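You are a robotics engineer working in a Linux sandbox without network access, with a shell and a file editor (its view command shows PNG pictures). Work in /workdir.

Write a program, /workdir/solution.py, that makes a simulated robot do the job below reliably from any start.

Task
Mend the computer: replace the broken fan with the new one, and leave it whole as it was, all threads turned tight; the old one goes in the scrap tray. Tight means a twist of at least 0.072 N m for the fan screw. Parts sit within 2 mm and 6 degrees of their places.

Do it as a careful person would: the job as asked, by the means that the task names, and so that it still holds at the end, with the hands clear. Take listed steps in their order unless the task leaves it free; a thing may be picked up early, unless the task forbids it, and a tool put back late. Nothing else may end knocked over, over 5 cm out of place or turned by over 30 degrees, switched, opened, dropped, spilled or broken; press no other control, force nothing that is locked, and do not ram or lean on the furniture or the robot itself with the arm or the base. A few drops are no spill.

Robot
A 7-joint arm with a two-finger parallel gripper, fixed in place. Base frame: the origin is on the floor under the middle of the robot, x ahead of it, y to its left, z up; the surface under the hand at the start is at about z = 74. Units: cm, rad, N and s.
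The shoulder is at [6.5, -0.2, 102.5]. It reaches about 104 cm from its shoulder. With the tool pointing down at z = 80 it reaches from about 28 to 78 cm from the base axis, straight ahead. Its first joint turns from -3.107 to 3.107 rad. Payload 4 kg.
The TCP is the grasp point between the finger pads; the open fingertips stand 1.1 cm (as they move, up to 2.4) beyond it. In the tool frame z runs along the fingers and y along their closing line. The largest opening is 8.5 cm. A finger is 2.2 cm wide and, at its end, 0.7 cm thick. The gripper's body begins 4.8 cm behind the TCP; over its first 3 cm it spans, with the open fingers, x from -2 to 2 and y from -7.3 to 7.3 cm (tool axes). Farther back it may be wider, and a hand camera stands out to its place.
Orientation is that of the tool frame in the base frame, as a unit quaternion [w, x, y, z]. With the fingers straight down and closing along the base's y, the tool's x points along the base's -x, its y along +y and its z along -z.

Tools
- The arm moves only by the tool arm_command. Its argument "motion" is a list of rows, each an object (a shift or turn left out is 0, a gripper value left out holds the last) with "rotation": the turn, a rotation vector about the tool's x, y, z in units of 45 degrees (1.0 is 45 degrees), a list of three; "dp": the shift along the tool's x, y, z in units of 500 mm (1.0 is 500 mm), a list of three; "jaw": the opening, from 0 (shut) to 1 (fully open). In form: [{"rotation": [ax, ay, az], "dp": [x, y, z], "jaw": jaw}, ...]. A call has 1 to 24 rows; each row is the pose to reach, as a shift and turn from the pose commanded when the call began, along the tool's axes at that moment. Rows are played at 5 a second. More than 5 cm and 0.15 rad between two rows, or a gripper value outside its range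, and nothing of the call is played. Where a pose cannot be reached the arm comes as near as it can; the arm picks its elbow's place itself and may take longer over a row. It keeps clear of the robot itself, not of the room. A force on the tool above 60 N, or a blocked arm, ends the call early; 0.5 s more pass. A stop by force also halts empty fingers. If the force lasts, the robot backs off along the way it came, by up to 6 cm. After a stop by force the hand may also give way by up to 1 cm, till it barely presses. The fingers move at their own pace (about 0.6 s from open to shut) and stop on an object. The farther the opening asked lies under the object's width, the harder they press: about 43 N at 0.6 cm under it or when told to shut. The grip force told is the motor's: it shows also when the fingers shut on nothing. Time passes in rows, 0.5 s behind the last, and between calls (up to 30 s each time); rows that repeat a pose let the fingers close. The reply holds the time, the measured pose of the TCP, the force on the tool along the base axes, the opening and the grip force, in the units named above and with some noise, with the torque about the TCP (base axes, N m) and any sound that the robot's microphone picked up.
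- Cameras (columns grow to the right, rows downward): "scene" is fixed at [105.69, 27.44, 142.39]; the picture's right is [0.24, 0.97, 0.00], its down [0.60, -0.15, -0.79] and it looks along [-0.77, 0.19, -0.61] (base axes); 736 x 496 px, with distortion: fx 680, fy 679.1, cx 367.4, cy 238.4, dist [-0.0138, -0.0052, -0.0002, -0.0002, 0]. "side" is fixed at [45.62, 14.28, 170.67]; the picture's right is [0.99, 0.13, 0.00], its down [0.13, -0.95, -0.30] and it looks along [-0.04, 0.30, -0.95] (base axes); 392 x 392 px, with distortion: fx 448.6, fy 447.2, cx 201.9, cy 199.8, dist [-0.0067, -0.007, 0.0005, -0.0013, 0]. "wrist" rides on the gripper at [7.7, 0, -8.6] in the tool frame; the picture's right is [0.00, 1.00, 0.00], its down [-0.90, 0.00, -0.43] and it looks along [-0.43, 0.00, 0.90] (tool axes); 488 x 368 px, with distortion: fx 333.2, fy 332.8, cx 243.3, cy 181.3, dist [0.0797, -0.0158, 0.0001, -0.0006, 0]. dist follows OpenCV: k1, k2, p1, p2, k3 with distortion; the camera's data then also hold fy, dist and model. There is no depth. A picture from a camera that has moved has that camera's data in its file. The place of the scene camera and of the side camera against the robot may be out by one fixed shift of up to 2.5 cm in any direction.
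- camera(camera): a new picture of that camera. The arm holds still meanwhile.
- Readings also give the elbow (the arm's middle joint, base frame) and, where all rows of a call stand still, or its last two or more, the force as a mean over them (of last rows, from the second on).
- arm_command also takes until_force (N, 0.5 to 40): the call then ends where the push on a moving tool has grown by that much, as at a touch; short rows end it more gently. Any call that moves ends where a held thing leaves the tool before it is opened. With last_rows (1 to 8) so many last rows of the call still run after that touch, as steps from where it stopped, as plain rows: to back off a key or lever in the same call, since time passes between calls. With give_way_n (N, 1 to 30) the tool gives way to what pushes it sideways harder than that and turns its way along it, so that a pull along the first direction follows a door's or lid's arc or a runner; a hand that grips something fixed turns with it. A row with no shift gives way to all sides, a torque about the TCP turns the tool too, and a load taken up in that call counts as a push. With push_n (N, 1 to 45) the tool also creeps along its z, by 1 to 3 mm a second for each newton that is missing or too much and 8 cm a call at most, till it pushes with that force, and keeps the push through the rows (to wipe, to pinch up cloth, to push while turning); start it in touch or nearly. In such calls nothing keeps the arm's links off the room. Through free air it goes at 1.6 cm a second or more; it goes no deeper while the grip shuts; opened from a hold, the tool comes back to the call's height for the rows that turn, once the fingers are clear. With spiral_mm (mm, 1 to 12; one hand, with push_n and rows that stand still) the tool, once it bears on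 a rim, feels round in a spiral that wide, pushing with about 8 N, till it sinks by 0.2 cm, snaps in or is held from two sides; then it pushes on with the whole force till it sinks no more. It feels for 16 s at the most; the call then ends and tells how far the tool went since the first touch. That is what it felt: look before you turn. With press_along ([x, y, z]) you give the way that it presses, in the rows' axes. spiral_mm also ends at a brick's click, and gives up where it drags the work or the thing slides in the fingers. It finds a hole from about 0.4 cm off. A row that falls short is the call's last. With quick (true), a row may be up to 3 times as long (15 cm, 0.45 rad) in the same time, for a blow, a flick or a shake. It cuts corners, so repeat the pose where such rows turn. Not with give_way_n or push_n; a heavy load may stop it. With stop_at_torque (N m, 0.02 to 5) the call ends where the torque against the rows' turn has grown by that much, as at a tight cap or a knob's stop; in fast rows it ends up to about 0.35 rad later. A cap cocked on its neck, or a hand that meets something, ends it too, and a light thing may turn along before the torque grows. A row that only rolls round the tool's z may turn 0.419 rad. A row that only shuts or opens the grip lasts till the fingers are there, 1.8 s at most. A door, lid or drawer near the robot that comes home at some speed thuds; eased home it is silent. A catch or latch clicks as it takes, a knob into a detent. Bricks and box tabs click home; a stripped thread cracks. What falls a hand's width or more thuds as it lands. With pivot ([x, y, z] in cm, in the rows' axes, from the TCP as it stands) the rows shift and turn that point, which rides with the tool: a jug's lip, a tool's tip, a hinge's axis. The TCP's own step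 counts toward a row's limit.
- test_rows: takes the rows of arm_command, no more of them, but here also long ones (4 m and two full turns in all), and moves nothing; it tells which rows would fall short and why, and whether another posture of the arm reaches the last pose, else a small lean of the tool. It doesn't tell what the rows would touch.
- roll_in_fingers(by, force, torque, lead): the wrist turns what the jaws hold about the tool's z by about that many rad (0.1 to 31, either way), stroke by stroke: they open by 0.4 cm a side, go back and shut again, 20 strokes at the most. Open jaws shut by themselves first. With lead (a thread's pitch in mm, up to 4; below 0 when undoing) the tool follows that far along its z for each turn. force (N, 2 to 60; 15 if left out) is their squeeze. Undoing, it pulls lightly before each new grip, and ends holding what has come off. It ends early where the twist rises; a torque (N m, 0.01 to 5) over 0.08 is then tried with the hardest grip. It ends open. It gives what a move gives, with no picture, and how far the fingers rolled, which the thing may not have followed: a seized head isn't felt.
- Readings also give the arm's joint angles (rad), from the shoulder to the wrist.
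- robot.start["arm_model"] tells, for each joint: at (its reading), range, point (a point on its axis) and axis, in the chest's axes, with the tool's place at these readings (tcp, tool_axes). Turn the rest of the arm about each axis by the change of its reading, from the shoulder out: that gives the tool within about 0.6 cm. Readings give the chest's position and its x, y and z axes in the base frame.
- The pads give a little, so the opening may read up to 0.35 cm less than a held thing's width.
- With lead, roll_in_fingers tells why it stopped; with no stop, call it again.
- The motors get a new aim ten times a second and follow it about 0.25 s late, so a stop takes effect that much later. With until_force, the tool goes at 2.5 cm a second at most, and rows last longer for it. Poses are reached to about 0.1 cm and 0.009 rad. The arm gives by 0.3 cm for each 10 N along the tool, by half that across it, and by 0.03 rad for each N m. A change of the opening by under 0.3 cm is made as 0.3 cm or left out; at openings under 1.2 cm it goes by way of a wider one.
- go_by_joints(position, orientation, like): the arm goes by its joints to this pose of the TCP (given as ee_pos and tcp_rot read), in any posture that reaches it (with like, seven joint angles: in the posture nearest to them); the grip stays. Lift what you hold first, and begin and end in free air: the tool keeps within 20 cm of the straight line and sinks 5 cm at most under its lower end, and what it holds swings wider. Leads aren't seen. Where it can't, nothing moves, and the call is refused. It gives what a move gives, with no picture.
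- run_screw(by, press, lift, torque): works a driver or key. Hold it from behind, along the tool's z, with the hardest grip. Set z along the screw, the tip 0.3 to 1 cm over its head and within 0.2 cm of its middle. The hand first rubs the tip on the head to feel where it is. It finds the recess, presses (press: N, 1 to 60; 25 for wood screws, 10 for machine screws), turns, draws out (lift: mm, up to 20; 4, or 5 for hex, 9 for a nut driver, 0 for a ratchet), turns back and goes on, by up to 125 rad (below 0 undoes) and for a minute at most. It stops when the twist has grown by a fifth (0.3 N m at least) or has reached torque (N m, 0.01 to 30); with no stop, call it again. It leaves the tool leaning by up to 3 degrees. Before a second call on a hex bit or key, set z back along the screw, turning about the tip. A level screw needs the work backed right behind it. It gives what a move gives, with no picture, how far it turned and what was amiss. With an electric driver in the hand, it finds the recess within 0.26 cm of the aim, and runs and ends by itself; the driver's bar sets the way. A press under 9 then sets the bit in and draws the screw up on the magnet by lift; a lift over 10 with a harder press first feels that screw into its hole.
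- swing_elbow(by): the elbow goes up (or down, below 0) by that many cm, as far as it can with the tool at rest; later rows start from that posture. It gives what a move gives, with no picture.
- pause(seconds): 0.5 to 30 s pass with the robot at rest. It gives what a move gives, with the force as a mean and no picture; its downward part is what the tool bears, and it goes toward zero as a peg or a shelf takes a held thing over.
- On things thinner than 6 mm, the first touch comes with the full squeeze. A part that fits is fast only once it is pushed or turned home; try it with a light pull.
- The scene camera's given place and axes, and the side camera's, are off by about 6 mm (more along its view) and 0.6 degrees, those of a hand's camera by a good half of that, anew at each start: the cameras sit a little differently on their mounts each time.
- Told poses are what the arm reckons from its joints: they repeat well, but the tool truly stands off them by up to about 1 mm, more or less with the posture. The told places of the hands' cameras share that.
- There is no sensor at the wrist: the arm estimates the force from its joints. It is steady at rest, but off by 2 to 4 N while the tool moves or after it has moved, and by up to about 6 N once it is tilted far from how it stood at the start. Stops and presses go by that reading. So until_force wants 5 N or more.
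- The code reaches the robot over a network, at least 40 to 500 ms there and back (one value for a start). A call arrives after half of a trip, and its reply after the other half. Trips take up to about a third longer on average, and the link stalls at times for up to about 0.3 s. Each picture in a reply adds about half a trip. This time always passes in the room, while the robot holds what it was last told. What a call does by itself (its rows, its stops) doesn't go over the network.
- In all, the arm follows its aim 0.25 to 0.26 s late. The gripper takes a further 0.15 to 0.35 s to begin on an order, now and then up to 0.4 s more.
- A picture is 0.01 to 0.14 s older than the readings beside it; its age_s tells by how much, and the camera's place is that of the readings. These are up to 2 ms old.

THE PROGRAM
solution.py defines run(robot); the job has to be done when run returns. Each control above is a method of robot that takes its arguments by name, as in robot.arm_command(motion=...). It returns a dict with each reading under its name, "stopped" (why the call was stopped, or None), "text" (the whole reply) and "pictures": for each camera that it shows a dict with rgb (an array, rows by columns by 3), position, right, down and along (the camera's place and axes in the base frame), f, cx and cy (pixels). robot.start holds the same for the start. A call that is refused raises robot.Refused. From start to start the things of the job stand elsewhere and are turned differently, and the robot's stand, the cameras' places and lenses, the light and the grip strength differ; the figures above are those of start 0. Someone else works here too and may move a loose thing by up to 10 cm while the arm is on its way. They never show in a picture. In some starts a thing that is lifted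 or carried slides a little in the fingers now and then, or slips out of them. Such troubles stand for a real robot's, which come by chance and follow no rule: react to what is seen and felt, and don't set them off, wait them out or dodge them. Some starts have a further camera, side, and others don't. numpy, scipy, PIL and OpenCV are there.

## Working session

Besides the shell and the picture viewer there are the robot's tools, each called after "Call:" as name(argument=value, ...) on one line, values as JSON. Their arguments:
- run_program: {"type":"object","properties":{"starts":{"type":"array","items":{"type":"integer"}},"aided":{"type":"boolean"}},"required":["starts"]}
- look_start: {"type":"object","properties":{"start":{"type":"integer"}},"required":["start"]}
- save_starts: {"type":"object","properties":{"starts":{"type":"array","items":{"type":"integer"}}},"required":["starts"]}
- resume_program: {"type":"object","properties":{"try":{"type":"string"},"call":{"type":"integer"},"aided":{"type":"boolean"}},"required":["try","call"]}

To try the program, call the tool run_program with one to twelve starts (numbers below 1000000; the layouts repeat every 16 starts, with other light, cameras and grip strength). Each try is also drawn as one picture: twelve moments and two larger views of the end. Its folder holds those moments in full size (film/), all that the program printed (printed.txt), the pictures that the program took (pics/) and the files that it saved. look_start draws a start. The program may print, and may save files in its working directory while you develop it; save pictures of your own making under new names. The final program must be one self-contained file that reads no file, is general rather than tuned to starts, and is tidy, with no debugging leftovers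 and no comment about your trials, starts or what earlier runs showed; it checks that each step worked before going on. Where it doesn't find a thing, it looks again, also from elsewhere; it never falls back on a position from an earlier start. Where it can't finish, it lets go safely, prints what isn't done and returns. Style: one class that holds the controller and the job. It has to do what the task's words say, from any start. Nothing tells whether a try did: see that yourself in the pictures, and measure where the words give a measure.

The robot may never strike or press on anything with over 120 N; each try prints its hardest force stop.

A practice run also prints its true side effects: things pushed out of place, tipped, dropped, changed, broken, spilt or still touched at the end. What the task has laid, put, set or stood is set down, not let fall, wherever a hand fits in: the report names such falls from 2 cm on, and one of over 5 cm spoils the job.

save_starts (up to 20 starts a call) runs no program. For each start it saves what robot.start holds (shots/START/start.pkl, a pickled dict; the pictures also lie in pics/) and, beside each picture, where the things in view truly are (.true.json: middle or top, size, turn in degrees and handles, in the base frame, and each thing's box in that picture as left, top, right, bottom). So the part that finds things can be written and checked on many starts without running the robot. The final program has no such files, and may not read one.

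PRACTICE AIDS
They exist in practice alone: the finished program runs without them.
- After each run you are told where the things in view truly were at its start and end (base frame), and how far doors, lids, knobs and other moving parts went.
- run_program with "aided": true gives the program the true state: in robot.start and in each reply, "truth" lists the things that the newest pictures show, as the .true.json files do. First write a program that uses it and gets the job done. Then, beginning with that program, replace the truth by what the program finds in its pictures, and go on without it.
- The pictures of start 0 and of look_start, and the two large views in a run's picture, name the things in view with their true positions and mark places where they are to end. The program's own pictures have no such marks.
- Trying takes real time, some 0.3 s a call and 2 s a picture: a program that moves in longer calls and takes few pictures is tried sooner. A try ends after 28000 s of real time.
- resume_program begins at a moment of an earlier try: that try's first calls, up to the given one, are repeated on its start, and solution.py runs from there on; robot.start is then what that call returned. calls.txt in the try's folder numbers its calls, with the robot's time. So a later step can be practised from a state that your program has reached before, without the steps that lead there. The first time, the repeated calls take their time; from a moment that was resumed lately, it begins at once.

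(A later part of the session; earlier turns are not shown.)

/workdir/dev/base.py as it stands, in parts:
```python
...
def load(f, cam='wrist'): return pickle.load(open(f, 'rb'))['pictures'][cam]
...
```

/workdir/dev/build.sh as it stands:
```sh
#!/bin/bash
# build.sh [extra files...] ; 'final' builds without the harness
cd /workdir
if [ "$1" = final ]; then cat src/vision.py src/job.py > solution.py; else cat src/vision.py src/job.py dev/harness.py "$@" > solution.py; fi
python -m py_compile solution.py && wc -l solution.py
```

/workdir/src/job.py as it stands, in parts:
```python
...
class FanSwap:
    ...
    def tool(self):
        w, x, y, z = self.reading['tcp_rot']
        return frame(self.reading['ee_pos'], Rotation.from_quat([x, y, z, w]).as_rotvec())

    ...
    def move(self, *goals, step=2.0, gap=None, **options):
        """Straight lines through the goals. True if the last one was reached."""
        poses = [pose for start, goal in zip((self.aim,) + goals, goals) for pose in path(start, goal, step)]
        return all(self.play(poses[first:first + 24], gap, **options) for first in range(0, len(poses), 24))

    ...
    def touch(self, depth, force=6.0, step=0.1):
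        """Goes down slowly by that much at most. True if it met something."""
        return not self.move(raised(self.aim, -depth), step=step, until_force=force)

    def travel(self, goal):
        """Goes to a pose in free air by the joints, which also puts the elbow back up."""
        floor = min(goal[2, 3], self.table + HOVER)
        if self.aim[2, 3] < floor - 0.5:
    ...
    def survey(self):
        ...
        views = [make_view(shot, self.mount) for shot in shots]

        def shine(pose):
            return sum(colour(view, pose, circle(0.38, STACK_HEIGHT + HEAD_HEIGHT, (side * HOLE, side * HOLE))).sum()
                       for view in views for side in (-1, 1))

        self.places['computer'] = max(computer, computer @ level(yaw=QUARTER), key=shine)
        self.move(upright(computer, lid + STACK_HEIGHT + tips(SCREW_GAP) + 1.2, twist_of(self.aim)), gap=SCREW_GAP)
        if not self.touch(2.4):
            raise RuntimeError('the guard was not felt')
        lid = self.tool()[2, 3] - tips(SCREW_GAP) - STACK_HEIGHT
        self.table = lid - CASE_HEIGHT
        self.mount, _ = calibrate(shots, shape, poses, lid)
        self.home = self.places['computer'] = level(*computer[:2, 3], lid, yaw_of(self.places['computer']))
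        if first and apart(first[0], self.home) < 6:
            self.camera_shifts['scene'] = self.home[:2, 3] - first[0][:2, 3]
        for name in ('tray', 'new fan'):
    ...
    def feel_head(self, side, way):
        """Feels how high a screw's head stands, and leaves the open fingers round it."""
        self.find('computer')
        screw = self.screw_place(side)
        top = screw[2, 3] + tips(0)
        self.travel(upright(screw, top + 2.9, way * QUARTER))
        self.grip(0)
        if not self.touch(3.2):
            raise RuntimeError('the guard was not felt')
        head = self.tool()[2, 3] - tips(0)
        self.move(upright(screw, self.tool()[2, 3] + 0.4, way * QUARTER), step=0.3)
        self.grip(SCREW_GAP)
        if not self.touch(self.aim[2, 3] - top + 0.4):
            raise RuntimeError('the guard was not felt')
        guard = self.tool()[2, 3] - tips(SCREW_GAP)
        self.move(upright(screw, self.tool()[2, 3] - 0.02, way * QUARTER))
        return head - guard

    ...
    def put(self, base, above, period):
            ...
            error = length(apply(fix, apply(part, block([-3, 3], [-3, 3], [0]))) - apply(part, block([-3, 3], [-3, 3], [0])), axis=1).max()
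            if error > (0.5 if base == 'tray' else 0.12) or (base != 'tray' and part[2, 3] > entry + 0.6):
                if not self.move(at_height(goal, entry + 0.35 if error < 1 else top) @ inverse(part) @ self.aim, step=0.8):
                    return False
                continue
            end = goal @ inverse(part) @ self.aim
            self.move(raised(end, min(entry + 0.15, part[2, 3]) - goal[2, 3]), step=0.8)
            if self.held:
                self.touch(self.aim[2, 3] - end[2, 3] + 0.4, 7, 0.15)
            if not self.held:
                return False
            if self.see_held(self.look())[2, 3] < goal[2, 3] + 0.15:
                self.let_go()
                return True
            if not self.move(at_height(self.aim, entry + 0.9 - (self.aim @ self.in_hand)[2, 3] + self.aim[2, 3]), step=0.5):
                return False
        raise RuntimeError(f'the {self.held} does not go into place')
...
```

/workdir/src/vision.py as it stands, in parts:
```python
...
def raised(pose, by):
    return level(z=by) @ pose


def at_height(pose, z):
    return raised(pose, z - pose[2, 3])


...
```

```bash
cd /workdir && python - <<'E'
import re
s=open('src/job.py').read()
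s=s.replace('''        """Goes down slowly by that much at most. True if it met something."""
        return not self.move(raised(self.aim, -depth), step=step, until_force=force)
''','''        """Goes down slowly by that much at most. True if it met something."""
        goal = raised(self.aim, -depth)
        self.move(goal, step=step, until_force=force)
        self.aim = at_height(goal, self.tool()[2, 3])
        return self.aim[2, 3] > goal[2, 3] + 0.2
''')
s=s.replace("if not self.touch(self.aim[2, 3] - top + 0.4):","if not self.touch(self.aim[2, 3] - top + 0.9):")
s=s.replace("if not self.touch(3.2):","if not self.touch(3.7):")
s=s.replace("if not self.touch(2.4):","if not self.touch(2.8):")
s=s.replace("self.touch(self.aim[2, 3] - end[2, 3] + 0.4, 7, 0.15)","self.touch(self.aim[2, 3] - end[2, 3] + 0.6, 6, 0.12)")
open('src/job.py','w').write(s)
E
dev/build.sh
```

```text
846 solution.py
```

Call:
run_program(starts=[2,0], aided=true)

```text
start 2: the program ran to its end; ended at 935 s after 318 calls; force stops 0; side effects: none; picture: runs/020_start2/film.png
truly, at the start (base frame, cm): new fan middle [27.7, 36.4, 74.7], turned -85.0 degrees; finger guard middle [40.0, 37.9, 80.3], turned 0.0 degrees; fan screw middle [37.6, 35.4, 79.5], turned 0.0 degrees; fan screw middle [42.5, 40.3, 79.5], turned 0.0 degrees; broken fan middle [40.0, 37.9, 79.1], turned 0.0 degrees; scrap tray top [14.2, 39.8, 74.4], turned 175.0 degrees; mini computer middle [40.0, 37.9, 77.2], turned 0.0 degrees; leaflet middle [32.0, 60.9, 87.3], turned -5.0 degrees; scrap tray middle [14.2, 39.8, 75.1], turned 175.0 degrees; yellow cross screwdriver middle [56.5, 32.5, 75.5], turned 31.0 degrees
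truly, at the end (base frame, cm): new fan middle [40.2, 38.3, 79.1], turned -90.0 degrees; finger guard middle [40.1, 38.3, 80.3], turned 0.0 degrees; fan screw middle [37.7, 35.8, 79.5], turned -134.0 degrees; fan screw middle [42.6, 40.7, 79.5], turned 116.0 degrees; broken fan middle [14.4, 39.9, 75.1], turned -5.0 degrees; scrap tray top [14.2, 39.8, 74.4], turned 175.0 degrees; scrap tray middle [14.2, 39.8, 75.1], turned 175.0 degrees; leaflet middle [32.0, 60.9, 87.3], turned -5.0 degrees; mini computer middle [40.1, 38.3, 77.2], turned 0.0 degrees
The stack slipped out of the fingers.

start 0: the program ran to its end; ended at 890 s after 316 calls; force stops 0; side effects: none; picture: runs/020_start0/film.png
truly, at the start (base frame, cm): new fan middle [31.6, 34.4, 74.7], turned -76.0 degrees; finger guard middle [55.0, 42.9, 80.3], turned 0.0 degrees; fan screw middle [52.6, 40.4, 79.5], turned 0.0 degrees; fan screw middle [57.5, 45.3, 79.5], turned 0.0 degrees; broken fan middle [55.0, 42.9, 79.1], turned 0.0 degrees; scrap tray top [37.5, 57.7, 74.4], turned -18.0 degrees; scrap tray middle [37.5, 57.7, 75.1], turned -18.0 degrees; mini computer middle [55.0, 42.9, 77.2], turned 0.0 degrees
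truly, at the end (base frame, cm): new fan middle [55.0, 42.7, 79.1], turned -90.0 degrees; finger guard middle [54.9, 42.6, 80.3], turned 0.0 degrees; fan screw middle [52.5, 40.2, 79.5], turned 133.0 degrees; fan screw middle [57.4, 45.1, 79.5], turned 143.0 degrees; broken fan middle [37.7, 57.6, 75.1], turned -18.0 degrees; scrap tray top [37.5, 57.7, 74.4], turned -18.0 degrees; scrap tray middle [37.5, 57.7, 75.1], turned -18.0 degrees; leaflet middle [48.2, 79.1, 87.3], turned 2.0 degrees; mini computer middle [54.9, 42.6, 77.2], turned 0.0 degrees
```

```bash
cd /workdir && grep -v -E 'roll' runs/020_start2/log.txt | awk '/scrap\(stack/{p=1} p' | cut -c1-200 | head -120
```

```text
 403.1 scrap(stack) {
 403.1   find(stack) {
 406.6     travel((40.25 37.97 87.01 y179.5 t0.0)) -> None p[40.26, 37.96, 86.96] e[ 0.01 -0.01 -0.05] F[-2.2, -0.8, 1.4] gap7.44/0  
           PIC wrist new[27.7, 36.4, 74.7] y-85.0 t0; guard[40.1, 38.0, 80.3] y-1.0 t0; screw[37.7, 35.6, 79.9] y-90.0 t0; screw[42.7, 40.4, 79.9] y153.0 t0; bro[40.1, 38.0, 79.1] y-1.0 t0; compu[40.2
 406.6     spot(stack, view, (40.25 37.97 80.71 y-0.5 t0.0), 4, (0, 1, 2, 3, 4, 5)) -> (40.26 37.95 80.73 y-0.6 t0.1) sup 0.88
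 406.6   } find -> (40.25 37.95 80.71 y-0.6 t0.0)
 406.6     spot(tray, view, (14.49 39.82 76.21 y84.8 t0.0), 4) -> None
 406.6   in_tray((40.25 37.95 80.71 y-0.6 t0.0)) -> False
 406.6   take(stack) {
 406.6     grasp_of(stack, (40.25 37.95 80.71 y-0.6 t0.0)) -> (40.25 37.95 80.50 y179.4 t0.0)
 408.6     move((40.25 37.95 84.00 y179.4 t0.0), gap=7.400) -> True p[40.27, 37.94, 83.99] e[ 0.02 -0.01 -0.01] F[-0.8, -1.3, 1.4] gap7.44/0  
           PIC wrist new[27.7, 36.4, 74.7] y-85.0 t0; guard[40.1, 38.0, 80.3] y-1.0 t0; screw[37.7, 35.6, 79.9] y-90.0 t0; screw[42.7, 40.4, 79.9] y153.0 t0; bro[40.1, 38.0, 79.1] y-1.0 t0; compu[40.2
 408.6     spot(stack, view, (40.25 37.95 80.71 y-0.6 t0.0), 0.300, (0, 1, 2, 3, 4, 5)) -> (40.28 37.97 80.76 y-0.5 t0.1) sup 0.86
 411.6     move((40.25 37.95 80.50 y179.4 t0.0), step=0.400, until_force=8) -> True p[40.24, 37.91, 80.4] e[-0.01 -0.04 -0.1 ] F[-1.9, -1.0, 1.3] gap7.44/0  
 413.7     grip(0) -> None p[40.23, 37.91, 80.41] e[-0.02 -0.04 -0.09] F[-2.2, -0.9, 1.1] gap6.00/25  
 413.7   } take -> True
 413.7   put(tray, 0.500, 1.571) {
 415.3     move((40.25 37.95 83.90 y179.4 t0.0), step=0.800) -> False p[40.25, 37.99, 83.85] e[0. 0. 0.] F[1.3, 0.4, -0.6] gap3.60/3 stopped in row 5: the held thing left the tool; th 
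 415.3   } put -> False
 415.3   find(stack) {
 416.4       move((40.25 37.99 87.01 y179.5 t0.2)) -> True p[40.27, 38.02, 87.05] e[0.02 0.03 0.04] F[-1.3, -0.7, 0.3] gap0.00/20  
 417.4     travel((40.25 37.99 87.01 y179.5 t0.0)) -> None p[40.26, 38.03, 87.01] e[ 0.01  0.04 -0.  ] F[-1.3, -0.7, 0.3] gap0.00/20  
 419.1     grip(7.400) -> None p[40.23, 37.99, 87.0] e[-0.02  0.   -0.01] F[0.0, -0.3, 1.4] gap7.41/0  
           PIC wrist new[27.7, 36.4, 74.7] y-85.0 t0; guard[40.2, 38.0, 80.3] y-1.0 t0; screw[37.7, 35.6, 79.9] y-92.0 t0; screw[42.6, 40.4, 79.9] y154.0 t0; bro[40.2, 38.0, 79.1] y-1.0 t0; compu[40.2
 419.1     spot(stack, view, (40.25 37.99 84.07 y-0.5 t0.2), 4, (0, 1, 2, 3, 4, 5)) -> None
 419.1     spot(stack, view, (40.25 37.99 76.31 y-0.5 t0.0), 4, (0, 1, 2, 3, 4, 5)) -> None
 419.1     spot(stack, view, (40.25 37.99 77.31 y-0.5 t0.0), 4, (0, 1, 2, 3, 4, 5)) -> None
 419.1     spot(stack, view, (40.25 37.99 78.31 y-0.5 t0.0), 4, (0, 1, 2, 3, 4, 5)) -> None
 419.1     spot(stack, view, (40.25 37.99 79.31 y-0.5 t0.0), 4, (0, 1, 2, 3, 4, 5)) -> None
 419.1     spot(stack, view, (40.25 37.99 80.31 y-0.5 t0.0), 4, (0, 1, 2, 3, 4, 5)) -> (40.30 38.01 80.73 y-0.8 t0.2) sup 0.88
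 419.1   } find -> (40.29 38.01 80.71 y-0.8 t0.0)
 419.1     spot(tray, view, (14.49 39.82 76.21 y84.8 t0.0), 4) -> (17.04 39.01 76.21 y85.0 t0.0) sup 0.56
 419.1   in_tray((40.29 38.01 80.71 y-0.8 t0.0)) -> False
 419.1   take(stack) {
 419.1     grasp_of(stack, (40.29 38.01 80.71 y-0.8 t0.0)) -> (40.29 38.01 80.50 y179.2 t0.0)
 423.9     move((40.29 38.01 84.00 y179.2 t0.0), gap=7.400) -> True p[40.25, 38.02, 83.89] e[-0.04  0.01 -0.11] F[-1.8, -0.7, 2.5] gap7.41/0  
           PIC wrist new[27.7, 36.4, 74.7] y-85.0 t0; guard[40.2, 38.0, 80.3] y-1.0 t0; screw[37.7, 35.6, 79.9] y-92.0 t0; screw[42.6, 40.4, 79.9] y154.0 t0; bro[40.2, 38.0, 79.1] y-1.0 t0; compu[40.2
 423.9     spot(stack, view, (40.29 38.01 80.71 y-0.8 t0.0), 0.300, (0, 1, 2, 3, 4, 5)) -> (40.32 38.01 80.76 y-0.7 t0.0) sup 0.85
 426.9     move((40.29 38.01 80.50 y179.2 t0.0), step=0.400, until_force=8) -> True p[40.24, 37.97, 80.42] e[-0.05 -0.04 -0.08] F[-0.7, 0.7, 1.0] gap7.41/0  
 428.9     grip(0) -> None p[40.25, 37.98, 80.45] e[-0.04 -0.03 -0.05] F[-0.7, -1.1, 0.1] gap6.00/25  
 428.9   } take -> True
 428.9   put(tray, 0.500, 1.571) {
 430.9     move((40.29 38.01 83.90 y179.2 t0.0), step=0.800) -> True p[40.3, 38.01, 83.93] e[0.01 0.   0.03] F[0.3, -0.2, 0.9] gap6.00/24  
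 434.2     move((14.49 39.82 83.90 y174.8 t0.0)) -> True p[14.44, 39.8, 83.85] e[-0.05 -0.02 -0.05] F[-0.7, -0.3, 0.6] gap6.00/24  
           PIC wrist new[27.7, 36.4, 74.7] y-85.0 t0; guard[14.3, 39.9, 83.7] y-5.0 t0; screw[11.6, 37.6, 82.9] y-96.0 t0; screw[16.9, 42.0, 82.9] y150.0 t0; bro[14.3, 39.9, 82.5] y-5.0 t0; compu[40.3
 434.2     spot(stack, view, (14.44 39.80 84.07 y-5.3 t0.4), 1.500, (0, 1, 2, 3, 4, 5)) -> (14.45 39.87 84.11 y-5.2 t0.3) sup 0.63
 434.2     spot(tray, view, (14.49 39.82 76.21 y84.8 t0.0), 12) -> (14.47 39.92 76.21 y84.8 t0.0) sup 0.55
 437.7     move((14.51 39.87 78.85 y174.8 t0.3), step=0.800) -> True p[14.53, 39.86, 78.8] e[ 0.02 -0.01 -0.05] F[-1.2, 0.5, -0.2] gap6.00/24  
 443.1     move((14.51 39.87 75.90 y174.8 t0.3), step=0.120, until_force=6) -> False p[14.56, 39.85, 76.48] e[0. 0. 0.] F[-0.5, -0.3, 2.2] gap6.00/25 stopped in row 23: the force on the tool changed b
           PIC wrist new[27.7, 36.4, 74.7] y-85.0 t0; guard[14.4, 39.9, 76.3] y-5.0 t0; screw[11.7, 37.7, 75.9] y-96.0 t0; screw[17.0, 42.0, 75.9] y150.0 t0; bro[14.4, 39.9, 75.2] y-5.0 t0; compu[40.3
 443.1     spot(stack, view, (14.57 39.92 76.74 y-5.2 t0.4), 1.500, (0, 1, 2, 3, 4, 5)) -> (14.55 39.89 76.76 y-5.2 t0.3) sup 0.66
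 443.1     let_go() {
 445.2       grip(7.400) -> None p[14.56, 39.85, 76.48] e[ 0.05 -0.02  0.  ] F[-0.5, -0.3, 1.9] gap7.41/0  
 446.8       move((14.50 39.88 79.48 y174.8 t0.3), step=1) -> True p[14.5, 39.93, 79.52] e[-0.    0.05  0.04] F[-1.9, 0.6, 0.9] gap7.41/0  
 446.8     } let_go -> None
 446.8   } put -> True
 446.8   find(stack) {
 448.3       move((14.50 39.88 87.01 y174.8 t0.3)) -> True p[14.49, 39.83, 87.05] e[-0.01 -0.05  0.04] F[-1.1, -0.3, 0.7] gap7.41/0  
 449.3     travel((14.55 39.89 87.01 y174.8 t0.0)) -> None p[14.55, 39.92, 87.03] e[-0.    0.03  0.02] F[-0.8, 0.2, 0.4] gap7.41/0  
           PIC wrist new[27.7, 36.4, 74.7] y-85.0 t0; guard[14.4, 39.9, 76.3] y-5.0 t0; screw[11.7, 37.7, 75.9] y-96.0 t0; screw[17.0, 42.0, 75.9] y150.0 t0; bro[14.4, 39.9, 75.1] y-5.0 t0; compu[40.3
 449.3     spot(stack, view, (14.55 39.89 76.76 y-5.2 t0.3), 4, (0, 1, 2, 3, 4, 5)) -> (14.53 39.91 76.72 y-5.1 t0.6) sup 0.96
 449.3   } find -> (14.53 39.91 76.71 y-5.1 t0.0)
 449.3     spot(tray, view, (14.47 39.92 76.21 y84.8 t0.0), 4) -> (14.48 39.96 76.21 y84.8 t0.0) sup 0.63
 449.3   in_tray((14.53 39.91 76.71 y-5.1 t0.0)) -> True
 449.3 } scrap -> None
 449.3 mount_part(new fan, 1.500, 1.571, new fan) {
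 449.3   find(new fan) {
 452.7     travel((28.12 36.29 87.01 y-175.9 t0.0)) -> None p[28.15, 36.25, 86.95] e[ 0.03 -0.04 -0.06] F[-1.1, 0.6, 0.4] gap7.41/0  
           PIC wrist new[27.7, 36.4, 74.7] y-85.0 t0; guard[14.4, 39.9, 76.3] y-5.0 t0; screw[11.7, 37.7, 75.9] y-96.0 t0; screw[17.0, 42.0, 75.9] y150.0 t0; bro[14.4, 39.9, 75.1] y-5.0 t0; compu[40.3
 452.7     spot(new fan, view, (28.12 36.29 75.51 y4.1 t0.0), 4, (0, 1, 2, 3, 4, 5)) -> (27.77 36.41 75.54 y5.5 t0.6) sup 0.98
 452.7   } find -> (27.76 36.40 75.51 y5.4 t0.0)
 452.7     spot(computer, view, (40.25 37.97 78.41 y-0.5 t0.0), 2) -> None
 452.7   on_computer((27.76 36.40 75.51 y5.4 t0.0), 1.500) -> False
 452.7   take(new fan) {
 452.7     grasp_of(new fan, (27.76 36.40 75.51 y5.4 t0.0)) -> (27.76 36.40 76.10 y-174.6 t0.0)
 456.0     move((27.76 36.40 79.60 y-174.6 t0.0), gap=7.400) -> True p[27.68, 36.36, 79.6] e[-0.08 -0.04  0.  ] F[-0.8, -0.7, 1.7] gap7.41/0  
           PIC wrist new[27.7, 36.4, 74.7] y-85.0 t0; guard[14.4, 39.9, 76.3] y-5.0 t0; screw[11.7, 37.7, 75.9] y-96.0 t0; screw[17.0, 42.0, 75.9] y150.0 t0; bro[14.4, 39.9, 75.1] y-5.0 t0; compu[40.3
 456.0     spot(new fan, view, (27.76 36.40 75.51 y5.4 t0.0), 0.300, (0, 1, 2, 3, 4, 5)) -> (27.79 36.38 75.53 y5.5 t0.1) sup 0.98
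 459.1     move((27.76 36.40 76.10 y-174.6 t0.0), step=0.400, until_force=8) -> True p[27.76, 36.44, 76.05] e[-0.    0.04 -0.05] F[-0.8, -0.7, 0.6] gap7.41/0  
 461.1     grip(0) -> None p[27.77, 36.44, 76.06] e[ 0.01  0.04 -0.04] F[-0.6, -0.6, 0.7] gap6.00/25  
 461.1   } take -> True
 461.1   put(computer, 1.500, 1.571) {
 463.9     move((27.76 36.40 83.50 y-174.6 t0.0), step=0.800) -> True p[27.72, 36.36, 83.46] e[-0.04 -0.04 -0.04] F[-1.8, -0.2, -1.0] gap6.00/25  
 466.1     move((40.25 37.97 83.50 y179.5 t0.0)) -> True p[40.29, 37.98, 83.47] e[ 0.04  0.01 -0.03] F[-0.6, -0.2, -0.5] gap6.00/25  
           PIC wrist new[40.1, 38.0, 82.2] y-90.0 t0; guard[14.4, 39.9, 76.3] y-5.0 t0; screw[11.7, 37.7, 75.9] y-96.0 t0; screw[17.0, 42.0, 75.9] y150.0 t0; bro[14.4, 39.9, 75.1] y-5.0 t0; compu[40.3
 466.1     spot(new fan, view, (40.29 37.98 82.89 y-0.5 t0.2), 1.500, (0, 1, 2, 3, 4, 5)) -> (40.23 38.03 82.95 y0.1 t0.5) sup 0.86
 466.1     spot(computer, view, (40.25 37.97 78.41 y-0.5 t0.0), 12) -> (40.44 38.25 78.41 y-0.8 t0.0) sup 0.95
 470.6     move((40.44 38.20 82.91 y178.6 t0.5), step=0.800) -> True p[40.47, 38.18, 82.86] e[ 0.03 -0.02 -0.05] F[-0.5, -1.0, 0.2] gap6.00/25  
           PIC wrist new[40.3, 38.2, 81.6] y-91.0 t0; guard[14.4, 39.9, 76.3] y-5.0 t0; screw[11.7, 37.7, 75.9] y-96.0 t0; screw[17.0, 42.0, 75.9] y150.0 t0; bro[14.4, 39.9, 75.1] y-5.0 t0; compu[40.3
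 470.6     spot(new fan, view, (40.42 38.23 82.34 y-0.8 t0.1), 1.500, (0, 1, 2, 3, 4, 5)) -> (40.45 38.24 82.31 y-0.9 t0.3) sup 0.87
 470.6     spot(computer, view, (40.44 38.25 78.41 y-0.8 t0.0), 3) -> (40.47 38.27 78.41 y-0.8 t0.0) sup 0.96
 473.1     move((40.47 38.22 82.76 y178.7 t0.2), step=0.800) -> True p[40.48, 38.2, 82.73] e[ 0.01 -0.02 -0.03] F[-0.8, -1.7, 1.1] gap6.00/25  
 478.5     move((40.47 38.22 79.91 y178.7 t0.2), step=0.120, until_force=6) -> False p[40.49, 38.23, 80.46] e[0. 0. 0.] F[-0.4, -0.2, 0.4] gap6.00/25 stopped in row 23: the force on the tool changed b
           PIC wrist new[40.4, 38.3, 79.1] y-91.0 t0; guard[14.4, 39.9, 76.3] y-5.0 t0; screw[11.7, 37.7, 75.9] y-96.0 t0; screw[17.0, 42.0, 75.9] y150.0 t0; bro[14.4, 39.9, 75.1] y-5.0 t0; compu[40.3
 478.5     spot(new fan, view, (40.46 38.29 79.91 y-0.8 t0.2), 1.500, (0, 1, 2, 3, 4, 5)) -> (40.49 38.30 79.92 y-0.9 t0.2) sup 0.87
 478.5     let_go() {
 480.6       grip(7.400) -> None p[40.49, 38.23, 80.47] e[0.02 0.01 0.01] F[-0.2, 0.0, 0.3] gap7.41/0  
 482.0       move((40.46 38.22 83.46 y178.7 t0.2), step=1) -> True p[40.44, 38.17, 83.47] e[-0.02 -0.05  0.01] F[-0.2, -0.4, -0.6] gap7.41/0  
 482.0     } let_go -> None
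 482.0   } put -> True
 482.0   find(new fan) {
 483.1       move((40.46 38.22 87.01 y178.7 t0.2)) -> True p[40.45, 38.22, 87.02] e[-0.01  0.    0.01] F[-1.7, -0.3, -0.6] gap7.41/0  
 484.1     travel((40.49 38.30 87.01 y179.1 t0.0)) -> None p[40.5, 38.29, 87.01] e[ 0.01 -0.01 -0.  ] F[-1.3, 0.5, 0.2] gap7.41/0  
           PIC wrist new[40.4, 38.3, 79.1] y-91.0 t0; guard[14.4, 39.9, 76.3] y-5.0 t0; screw[11.7, 37.7, 75.9] y-96.0 t0; screw[17.0, 42.0, 75.9] y150.0 t0; bro[14.4, 39.9, 75.1] y-5.0 t0; compu[40.3
 484.1     spot(new fan, view, (40.49 38.30 79.92 y-0.9 t0.2), 4, (0, 1, 2, 3, 4, 5)) -> (40.45 38.28 79.91 y-0.8 t0.3) sup 0.94
 484.1   } find -> (40.46 38.28 79.91 y-0.8 t0.0)
 484.1     spot(computer, view, (40.47 38.27 78.41 y-0.8 t0.0), 2) -> (40.45 38.26 78.41 y-0.9 t0.0) sup 0.95
 484.1   on_computer((40.46 38.28 79.91 y-0.8 t0.0), 1.500) -> True
 484.1 } mount_part -> None
 484.1 mount_part(guard, 2.300, 6.283, stack) {
 484.1   find(guard) {
 488.7     travel((14.53 39.91 87.01 y174.9 t0.0)) -> None p[14.49, 39.91, 86.99] e[-0.04 -0.   -0.02] F[-0.8, -1.7, 0.6] gap7.41/0  
           PIC wrist new[40.4, 38.3, 79.1] y-91.0 t0; guard[14.4, 39.9, 76.3] y-5.0 t0; screw[11.7, 37.7, 75.9] y-96.0 t0; screw[17.0, 42.0, 75.9] y150.0 t0; bro[14.4, 39.9, 75.1] y-5.0 t0; compu[40.3
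 488.7     spot(guard, view, (14.53 39.91 76.71 y-5.1 t0.0), 4, (0, 1, 2, 3, 4, 5)) -> (14.52 39.94 76.70 y-5.3 t0.2) sup 0.95
 488.7   } find -> (14.53 39.94 76.71 y-5.2 t0.0)
 488.7     spot(computer, view, (40.47 38.27 78.41 y-0.8 t0.0), 2) -> None
 488.7   on_computer((14.53 39.94 76.71 y-5.2 t0.0), 2.300) -> False
 488.7   take(guard) {
 488.7     grasp_of(guard, (14.53 39.94 76.71 y-5.2 t0.0)) -> (14.53 39.94 77.85 y174.8 t0.0)
 491.3     move((14.53 39.94 81.35 y174.8 t0.0), gap=7.400) -> True p[14.54, 39.94, 81.25] e[ 0.01  0.   -0.1 ] F[-1.2, -1.3, 0.0] gap7.41/0  
```

View /workdir/runs/020_start2/film.png

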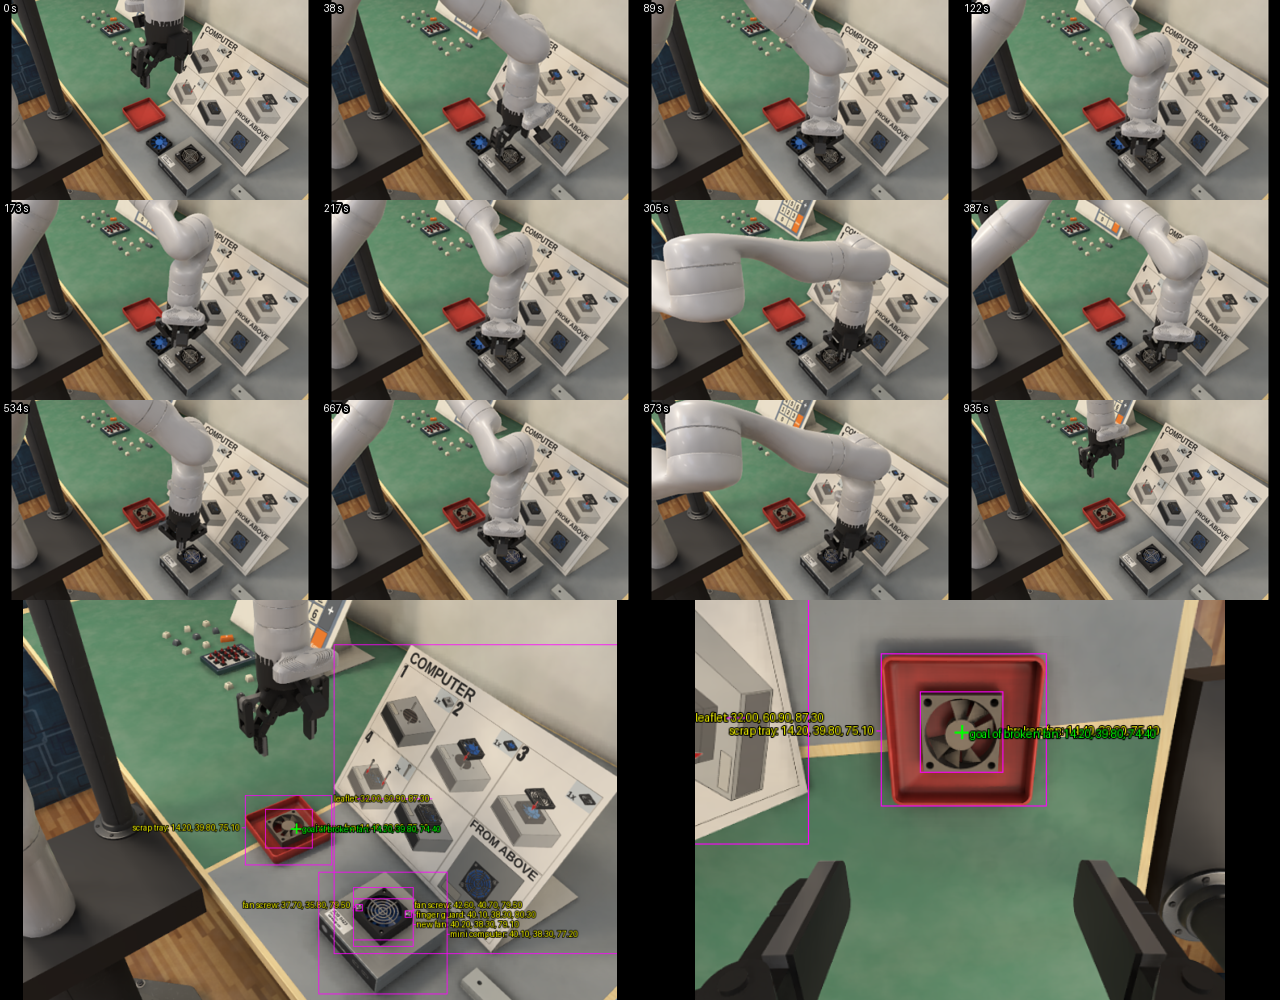

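```bash
cd /workdir && ls runs/020_start2/pics | head -80 | tr '\n' ' '; cat dev/vt.py; python - <<'E'
import json,glob
for s in range(16):
    f=glob.glob(f'/workdir/shots/{s}/pics/*scene.true.json')[0]
    d=json.load(open(f))
    th=d if isinstance(d,list) else d.get('things',d)
    print(s,[(t['name'],t.get('yaw')) for t in th if 'fan' in t['name'] and 'screw' not in t['name']])
print(th[:3])
E
```

```text
000_scene.json 000_scene.png 000_side.json 000_side.png 000_wrist.json 000_wrist.png 003_wrist.json 003_wrist.png 006_wrist.json 006_wrist.png 009_wrist.json 009_wrist.png 012_wrist.json 012_wrist.png 015_wrist.json 015_wrist.png 018_wrist.json 018_wrist.png 026_wrist.json 026_wrist.png 068_wrist.json 068_wrist.png 094_wrist.json 094_wrist.png 129_wrist.json 129_wrist.png 152_wrist.json 152_wrist.png 154_wrist.json 154_wrist.png 157_wrist.json 157_wrist.png 164_wrist.json 164_wrist.png 166_wrist.json 166_wrist.png 172_wrist.json 172_wrist.png 175_wrist.json 175_wrist.png 180_wrist.json 180_wrist.png 182_wrist.json 182_wrist.png 185_wrist.json 185_wrist.png 190_wrist.json 190_wrist.png 192_wrist.json 192_wrist.png 195_wrist.json 195_wrist.png 201_wrist.json 201_wrist.png 203_wrist.json 203_wrist.png 205_wrist.json 205_wrist.png 210_wrist.json 210_wrist.png 213_wrist.json 213_wrist.png 216_wrist.json 216_wrist.png 221_wrist.json 221_wrist.png 222_wrist.json 222_wrist.png 253_wrist.json 253_wrist.png 280_wrist.json 280_wrist.png 310_wrist.json 310_wrist.png 336_wrist.json 336_wrist.png 338_wrist.json 338_wrist.png 346_wrist.json 346_wrist.png import sys, pickle, json, glob, os, time
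sys.path.insert(0, '/workdir/src')
from vision import *
def loadp(f, cam='wrist'):
    if f.endswith('.pkl'): return pickle.load(open(f, 'rb'))['pictures'][cam]
    d = json.load(open(f[:-4] + '.json')); d = {k: (np.array(v) if isinstance(v, list) else v) for k, v in d.items()}
    d['rgb'] = cv2.imread(f)[:, :, ::-1].copy(); return d
def draw(view, items, sc=2):
    im = cv2.resize(view['rgb'][:, :, ::-1], None, fx=sc, fy=sc, interpolation=cv2.INTER_CUBIC)
    for shape, pose in items:
        for u in project(view, apply(pose, showing(view, shape, pose)[:, :3])):
            if np.abs(u).max() < 3000: cv2.circle(im, tuple(int(round(x * 8)) for x in (u + .5) * sc - .5), 8, (0, 255, 0), -1, cv2.LINE_AA, 3)
    return im
def ps(p): return '(%.3f %.3f %.3f y%.2f t%.2f)' % (*p[:3, 3], np.degrees(yaw_of(p)), np.degrees(tilt_of(p)))
0 [('new fan', -76.0), ('broken fan', 0.0)]
1 [('new fan', -155.0), ('broken fan', 0.0)]
2 [('new fan', -85.0), ('broken fan', 0.0)]
3 [('new fan', -58.0), ('broken fan', 0.0)]
4 [('new fan', -90.0), ('broken fan', 0.0)]
5 [('new fan', -85.0), ('broken fan', 0.0)]
6 [('new fan', 107.0), ('broken fan', 0.0)]
7 [('new fan', -80.0), ('broken fan', 0.0)]
8 [('new fan', 38.0), ('broken fan', 0.0)]
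9 [('new fan', -95.0), ('broken fan', 0.0)]
10 [('new fan', 25.0), ('broken fan', 0.0)]
11 [('new fan', 108.0), ('broken fan', 0.0)]
12 [('new fan', 178.0), ('broken fan', 0.0)]
13 [('new fan', -134.0), ('broken fan', 0.0)]
14 [('new fan', 21.0), ('broken fan', 0.0)]
15 [('new fan', -105.0), ('broken fan', 0.0)]
[{'name': 'new fan', 'centre': [23.5, 30.4, 74.7], 'size': [6.0, 6.0, 1.5], 'yaw': -105.0, 'tilt': 0, 'foot_top_z': [74.0, 75.5], 'box': [270, 255, 317, 291]}, {'name': 'finger guard', 'centre': [45.0, 37.9, 80.3], 'size': [6.0, 6.0, 0.8], 'yaw': 0.0, 'tilt': 0, 'foot_top_z': [79.9, 80.7], 'box': [332, 328, 386, 373]}, {'name': 'fan screw', 'centre': [42.6, 35.4, 79.5], 'size': [0.9, 0.9, 3.1], 'yaw': 0.0, 'tilt': 0, 'foot_top_z': [78.0, 81.1], 'box': [334, 331, 340, 338]}]
```

```bash
cd /workdir && python - <<'E'
import cv2,numpy as np
ims=[cv2.imread(f'runs/020_start2/pics/{n}_wrist.png') for n in ('182','201','346','213')]
ims=[cv2.resize(i,None,fx=1.5,fy=1.5,interpolation=cv2.INTER_CUBIC) for i in ims]
cv2.imwrite('dev/out.png',np.vstack([np.hstack(ims[:2]),np.hstack(ims[2:])]))
E
grep -v -E 'roll' runs/020_start2/log.txt | awk '/take\(guard/{p=1} p' | grep -v -E 'PIC|travel|grip|find|spot\(computer, view, .*, 4' | cut -c1-180 | head -90
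```

```text
 488.7   take(guard) {
 488.7     grasp_of(guard, (14.53 39.94 76.71 y-5.2 t0.0)) -> (14.53 39.94 77.85 y174.8 t0.0)
 491.3     move((14.53 39.94 81.35 y174.8 t0.0), gap=7.400) -> True p[14.54, 39.94, 81.25] e[ 0.01  0.   -0.1 ] F[-1.2, -1.3, 0.0] gap7.41/0  
 491.3     spot(guard, view, (14.53 39.94 76.71 y-5.2 t0.0), 0.300, (0, 1, 2, 3, 4, 5)) -> (14.54 39.91 76.74 y-5.1 t0.3) sup 0.92
 494.4     move((14.53 39.94 77.85 y174.8 t0.0), step=0.400, until_force=8) -> True p[14.53, 39.91, 77.81] e[ 0.   -0.03 -0.04] F[-0.5, 0.9, 0.3] gap7.41/0  
 496.4   } take -> True
 496.4   put(computer, 2.300, 6.283) {
 499.1     move((14.53 39.94 85.25 y174.8 t0.0), step=0.800) -> True p[14.49, 39.95, 85.23] e[-0.04  0.01 -0.02] F[0.0, -0.9, 0.9] gap6.00/25  
 502.5     move((40.47 38.27 85.25 y179.2 t0.0)) -> True p[40.46, 38.25, 85.18] e[-0.01 -0.02 -0.07] F[-2.3, -0.8, -0.3] gap6.00/25  
 502.5     spot(guard, view, (40.46 38.25 84.05 y-0.8 t0.2), 1.500, (0, 1, 2, 3, 4, 5)) -> (40.49 38.32 84.14 y-1.2 t0.3) sup 0.60
 502.5     spot(computer, view, (40.47 38.27 78.41 y-0.8 t0.0), 12) -> (40.45 38.26 78.41 y-0.8 t0.0) sup 0.90
 506.2     move((40.45 38.21 84.07 y179.6 t0.3), step=0.800) -> True p[40.45, 38.26, 84.05] e[ 0.    0.05 -0.02] F[-0.2, -0.6, 1.3] gap6.00/24  
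 506.2     spot(guard, view, (40.47 38.32 83.01 y-0.6 t0.2), 1.500, (0, 1, 2, 3, 4, 5)) -> (40.49 38.32 82.97 y-0.7 t0.3) sup 0.66
 506.2     spot(computer, view, (40.45 38.26 78.41 y-0.8 t0.0), 3) -> (40.48 38.28 78.41 y-0.8 t0.0) sup 0.87
 509.5     move((40.43 38.18 83.86 y179.5 t0.2), step=0.800) -> True p[40.37, 38.18, 83.82] e[-0.06  0.   -0.04] F[-1.2, -1.4, 0.8] gap6.00/25  
 514.6     move((40.43 38.18 81.21 y179.5 t0.2), step=0.120, until_force=6) -> False p[40.41, 38.25, 81.82] e[0. 0. 0.] F[-0.5, -0.7, 1.1] gap6.00/24 stopped in row 22: the force o
 514.6     spot(guard, view, (40.45 38.31 80.74 y-0.7 t0.3), 1.500, (0, 1, 2, 3, 4, 5)) -> (40.45 38.30 80.77 y-0.7 t0.3) sup 0.79
 514.6     let_go() {
 518.3       move((40.44 38.17 84.82 y179.5 t0.2), step=1) -> True p[40.48, 38.21, 84.84] e[0.04 0.04 0.02] F[-2.2, 0.1, -1.0] gap7.41/0  
 518.3     } let_go -> None
 518.3   } put -> True
 519.4       move((40.44 38.17 87.01 y179.5 t0.2)) -> True p[40.43, 38.19, 87.02] e[-0.01  0.02  0.01] F[-1.7, -0.2, -0.1] gap7.41/0  
 520.6     spot(guard, view, (40.45 38.30 80.77 y-0.7 t0.3), 4, (0, 1, 2, 3, 4, 5)) -> (40.43 38.31 80.74 y-0.7 t0.2) sup 0.86
 520.6     spot(computer, view, (40.48 38.28 78.41 y-0.8 t0.0), 2) -> (40.42 38.30 78.41 y-0.7 t0.0) sup 0.87
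 520.6   on_computer((40.41 38.30 80.71 y-0.8 t0.0), 2.300) -> True
 520.6 } mount_part -> None
 520.6 turn_screw(-1, 1) {
 520.6   feel_head(-1, 1) {
 541.3     move((37.94 35.88 82.32 y-41.7 t0.0), step=0.100, until_force=6.000) -> False p[37.88, 35.89, 83.8] e[0. 0. 0.] F[-1.5, -1.3, 1.2] gap0.00/16 stopped in row 5: the force
 542.4     move((37.94 35.88 84.20 y-41.7 t0.0), step=0.300) -> True p[37.97, 35.83, 84.17] e[ 0.03 -0.05 -0.03] F[-0.8, -0.9, -0.3] gap0.00/18  
 547.7     move((37.94 35.88 82.22 y-41.7 t0.0), step=0.100, until_force=6.000) -> False p[37.95, 35.88, 83.13] e[0. 0. 0.] F[-1.4, 1.6, 0.5] gap1.68/0 stopped in row 15: the force
 548.6     move((37.94 35.88 83.11 y-41.7 t0.0)) -> True p[37.96, 35.89, 83.13] e[0.02 0.01 0.02] F[-1.3, 1.7, 0.3] gap1.68/0  
 548.6   } feel_head -> 0.689
 548.6   strokes(8, 1) {
 612.1   } strokes -> True
 612.1   feel_head(-1, 1) {
 614.0         move((37.94 35.88 87.01 y-41.7 t0.0)) -> True p[37.99, 35.91, 87.06] e[0.05 0.03 0.05] F[-0.9, 0.4, -0.5] gap1.77/0  
 641.0     move((37.86 35.88 82.32 y-41.6 t0.0), step=0.100, until_force=6.000) -> False p[37.88, 35.93, 83.5] e[0. 0. 0.] F[-1.9, -0.7, 1.2] gap0.00/20 stopped in row 5: the force
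 642.1     move((37.86 35.88 83.90 y-41.6 t0.0), step=0.300) -> True p[37.88, 35.93, 83.87] e[ 0.02  0.05 -0.03] F[-1.4, -0.8, 0.4] gap0.00/19  
 647.1     move((37.86 35.88 82.22 y-41.6 t0.0), step=0.100, until_force=6.000) -> False p[37.89, 35.93, 83.11] e[0. 0. 0.] F[-2.7, -1.6, 0.6] gap1.68/0 stopped in row 13: the forc
 648.0     move((37.86 35.88 83.09 y-41.6 t0.0)) -> True p[37.82, 35.89, 83.14] e[-0.04  0.01  0.05] F[-1.0, -0.2, 1.5] gap1.68/0  
 648.0   } feel_head -> 0.409
 648.0   strokes(6, 1) {
 693.0   } strokes -> True
 693.0 } turn_screw -> None
 693.0 turn_screw(1, 1) {
 693.0   feel_head(1, 1) {
 694.9         move((37.86 35.88 87.01 y-41.6 t0.0)) -> True p[37.87, 35.84, 86.97] e[ 0.01 -0.04 -0.04] F[-1.9, -1.0, -0.4] gap1.77/0  
 721.9     move((42.84 40.67 82.32 y-42.2 t0.0), step=0.100, until_force=6.000) -> False p[42.86, 40.69, 83.83] e[0. 0. 0.] F[-1.1, -2.2, 1.9] gap0.00/16 stopped in row 5: the forc
 723.0     move((42.84 40.67 84.23 y-42.2 t0.0), step=0.300) -> True p[42.84, 40.72, 84.22] e[ 0.    0.05 -0.01] F[-1.7, -0.6, -1.5] gap0.00/20  
 728.2     move((42.84 40.67 82.22 y-42.2 t0.0), step=0.100, until_force=6.000) -> False p[42.83, 40.7, 83.15] e[0. 0. 0.] F[-1.7, -1.3, 1.3] gap1.71/1 stopped in row 15: the force
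 729.1     move((42.84 40.67 83.13 y-42.2 t0.0)) -> True p[42.84, 40.72, 83.14] e[0.   0.05 0.01] F[-1.4, -1.0, 0.3] gap1.68/0  
 729.1   } feel_head -> 0.699
 729.1   strokes(8, 1) {
 790.1   } strokes -> True
 790.1   feel_head(1, 1) {
 791.4         move((42.84 40.67 87.01 y-42.2 t0.0)) -> True p[42.85, 40.65, 87.04] e[ 0.01 -0.02  0.03] F[-1.9, -0.4, 0.1] gap1.77/0  
 820.9     move((42.78 40.80 82.32 y-42.0 t0.0), step=0.100, until_force=6.000) -> False p[42.82, 40.81, 83.51] e[0. 0. 0.] F[-1.7, 0.0, 1.2] gap0.00/15 stopped in row 8: the force
 822.0     move((42.78 40.80 83.91 y-42.0 t0.0), step=0.300) -> True p[42.82, 40.8, 83.94] e[ 0.04 -0.    0.03] F[-2.2, -0.4, -0.4] gap0.00/20  
 826.6     move((42.78 40.80 82.22 y-42.0 t0.0), step=0.100, until_force=6.000) -> False p[42.78, 40.74, 83.13] e[0. 0. 0.] F[-3.0, -1.3, 0.4] gap1.71/0 stopped in row 12: the forc
 827.6     move((42.78 40.80 83.11 y-42.0 t0.0)) -> True p[42.79, 40.76, 83.13] e[ 0.01 -0.04  0.02] F[-2.7, -1.0, -0.2] gap1.68/0  
 827.6   } feel_head -> 0.399
 827.6   strokes(6, 1) {
 873.1   } strokes -> True
 873.1 } turn_screw -> None
 873.1 slide_computer((40.11 37.90 78.41 y-0.0 t0.0)) {
 875.0       move((42.78 40.80 87.01 y-42.0 t0.0)) -> True p[42.83, 40.78, 87.01] e[ 0.05 -0.02 -0.  ] F[-2.1, 0.0, 0.1] gap1.68/0  
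 883.5   take(stack) {
 883.5     grasp_of(stack, (40.35 38.42 80.71 y-0.5 t0.0)) -> (40.35 38.42 80.50 y179.5 t0.0)
 886.5     move((40.35 38.42 84.00 y179.5 t0.0), gap=7.400) -> True p[40.34, 38.45, 83.94] e[-0.01  0.03 -0.06] F[-2.0, -0.2, -0.1] gap7.47/0  
 886.5     spot(stack, view, (40.35 38.42 80.71 y-0.5 t0.0), 0.300, (0, 1, 2, 3, 4, 5)) -> (40.34 38.41 80.74 y-0.7 t0.3) sup 0.80
 889.6     move((40.35 38.42 80.50 y179.5 t0.0), step=0.400, until_force=8) -> True p[40.38, 38.4, 80.47] e[ 0.03 -0.02 -0.03] F[-2.5, -1.6, 0.5] gap7.47/0  
 893.5   } take -> True
 894.8   move((40.11 37.90 80.50 y180.0 t0.0), step=0.200) -> True p[40.3, 38.3, 80.52] e[0.19 0.4  0.02] F[2.8, 3.9, -0.1] gap6.03/25  
 894.8   let_go() {
 898.5     move((40.11 37.90 83.50 y180.0 t0.0), step=1) -> True p[40.12, 37.9, 83.5] e[ 0.01 -0.    0.  ] F[-0.9, -0.9, 0.4] gap7.44/0  
 898.5   } let_go -> None
 899.6       move((40.11 37.90 87.01 y180.0 t0.0)) -> True p[40.12, 37.86, 86.99] e[ 0.01 -0.04 -0.02] F[-2.4, -1.1, 0.1] gap7.44/0  
 900.5   take(stack) {
 900.5     grasp_of(stack, (40.26 38.32 80.71 y-0.5 t0.0)) -> (40.26 38.32 80.50 y179.5 t0.0)
 903.5     move((40.26 38.32 84.00 y179.5 t0.0), gap=7.400) -> True p[40.19, 38.3, 83.95] e[-0.07 -0.02 -0.05] F[-1.7, -0.7, 0.8] gap7.44/0  
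 903.5     spot(stack, view, (40.26 38.32 80.71 y-0.5 t0.0), 0.300, (0, 1, 2, 3, 4, 5)) -> (40.26 38.32 80.74 y-0.5 t0.2) sup 0.80
 906.6     move((40.26 38.32 80.50 y179.5 t0.0), step=0.400, until_force=8) -> True p[40.3, 38.34, 80.49] e[ 0.04  0.02 -0.01] F[-1.2, -1.6, 0.9] gap7.44/0  
 908.6   } take -> True
 909.9   move((40.11 37.90 80.50 y180.0 t0.0), step=0.200) -> True p[40.25, 38.25, 80.51] e[0.14 0.35 0.01] F[2.3, 4.8, 1.0] gap6.03/24  
 909.9   let_go() {
 913.4     move((40.11 37.90 83.50 y180.0 t0.0), step=1) -> True p[40.12, 37.89, 83.55] e[ 0.01 -0.01  0.05] F[-1.1, -0.9, 0.0] gap7.44/0  
 913.4   } let_go -> None
 914.5       move((40.11 37.90 87.01 y180.0 t0.0)) -> True p[40.1, 37.94, 86.99] e[-0.01  0.04 -0.02] F[-2.1, -1.0, 1.0] gap7.44/0  
 915.5   take(stack) {
```

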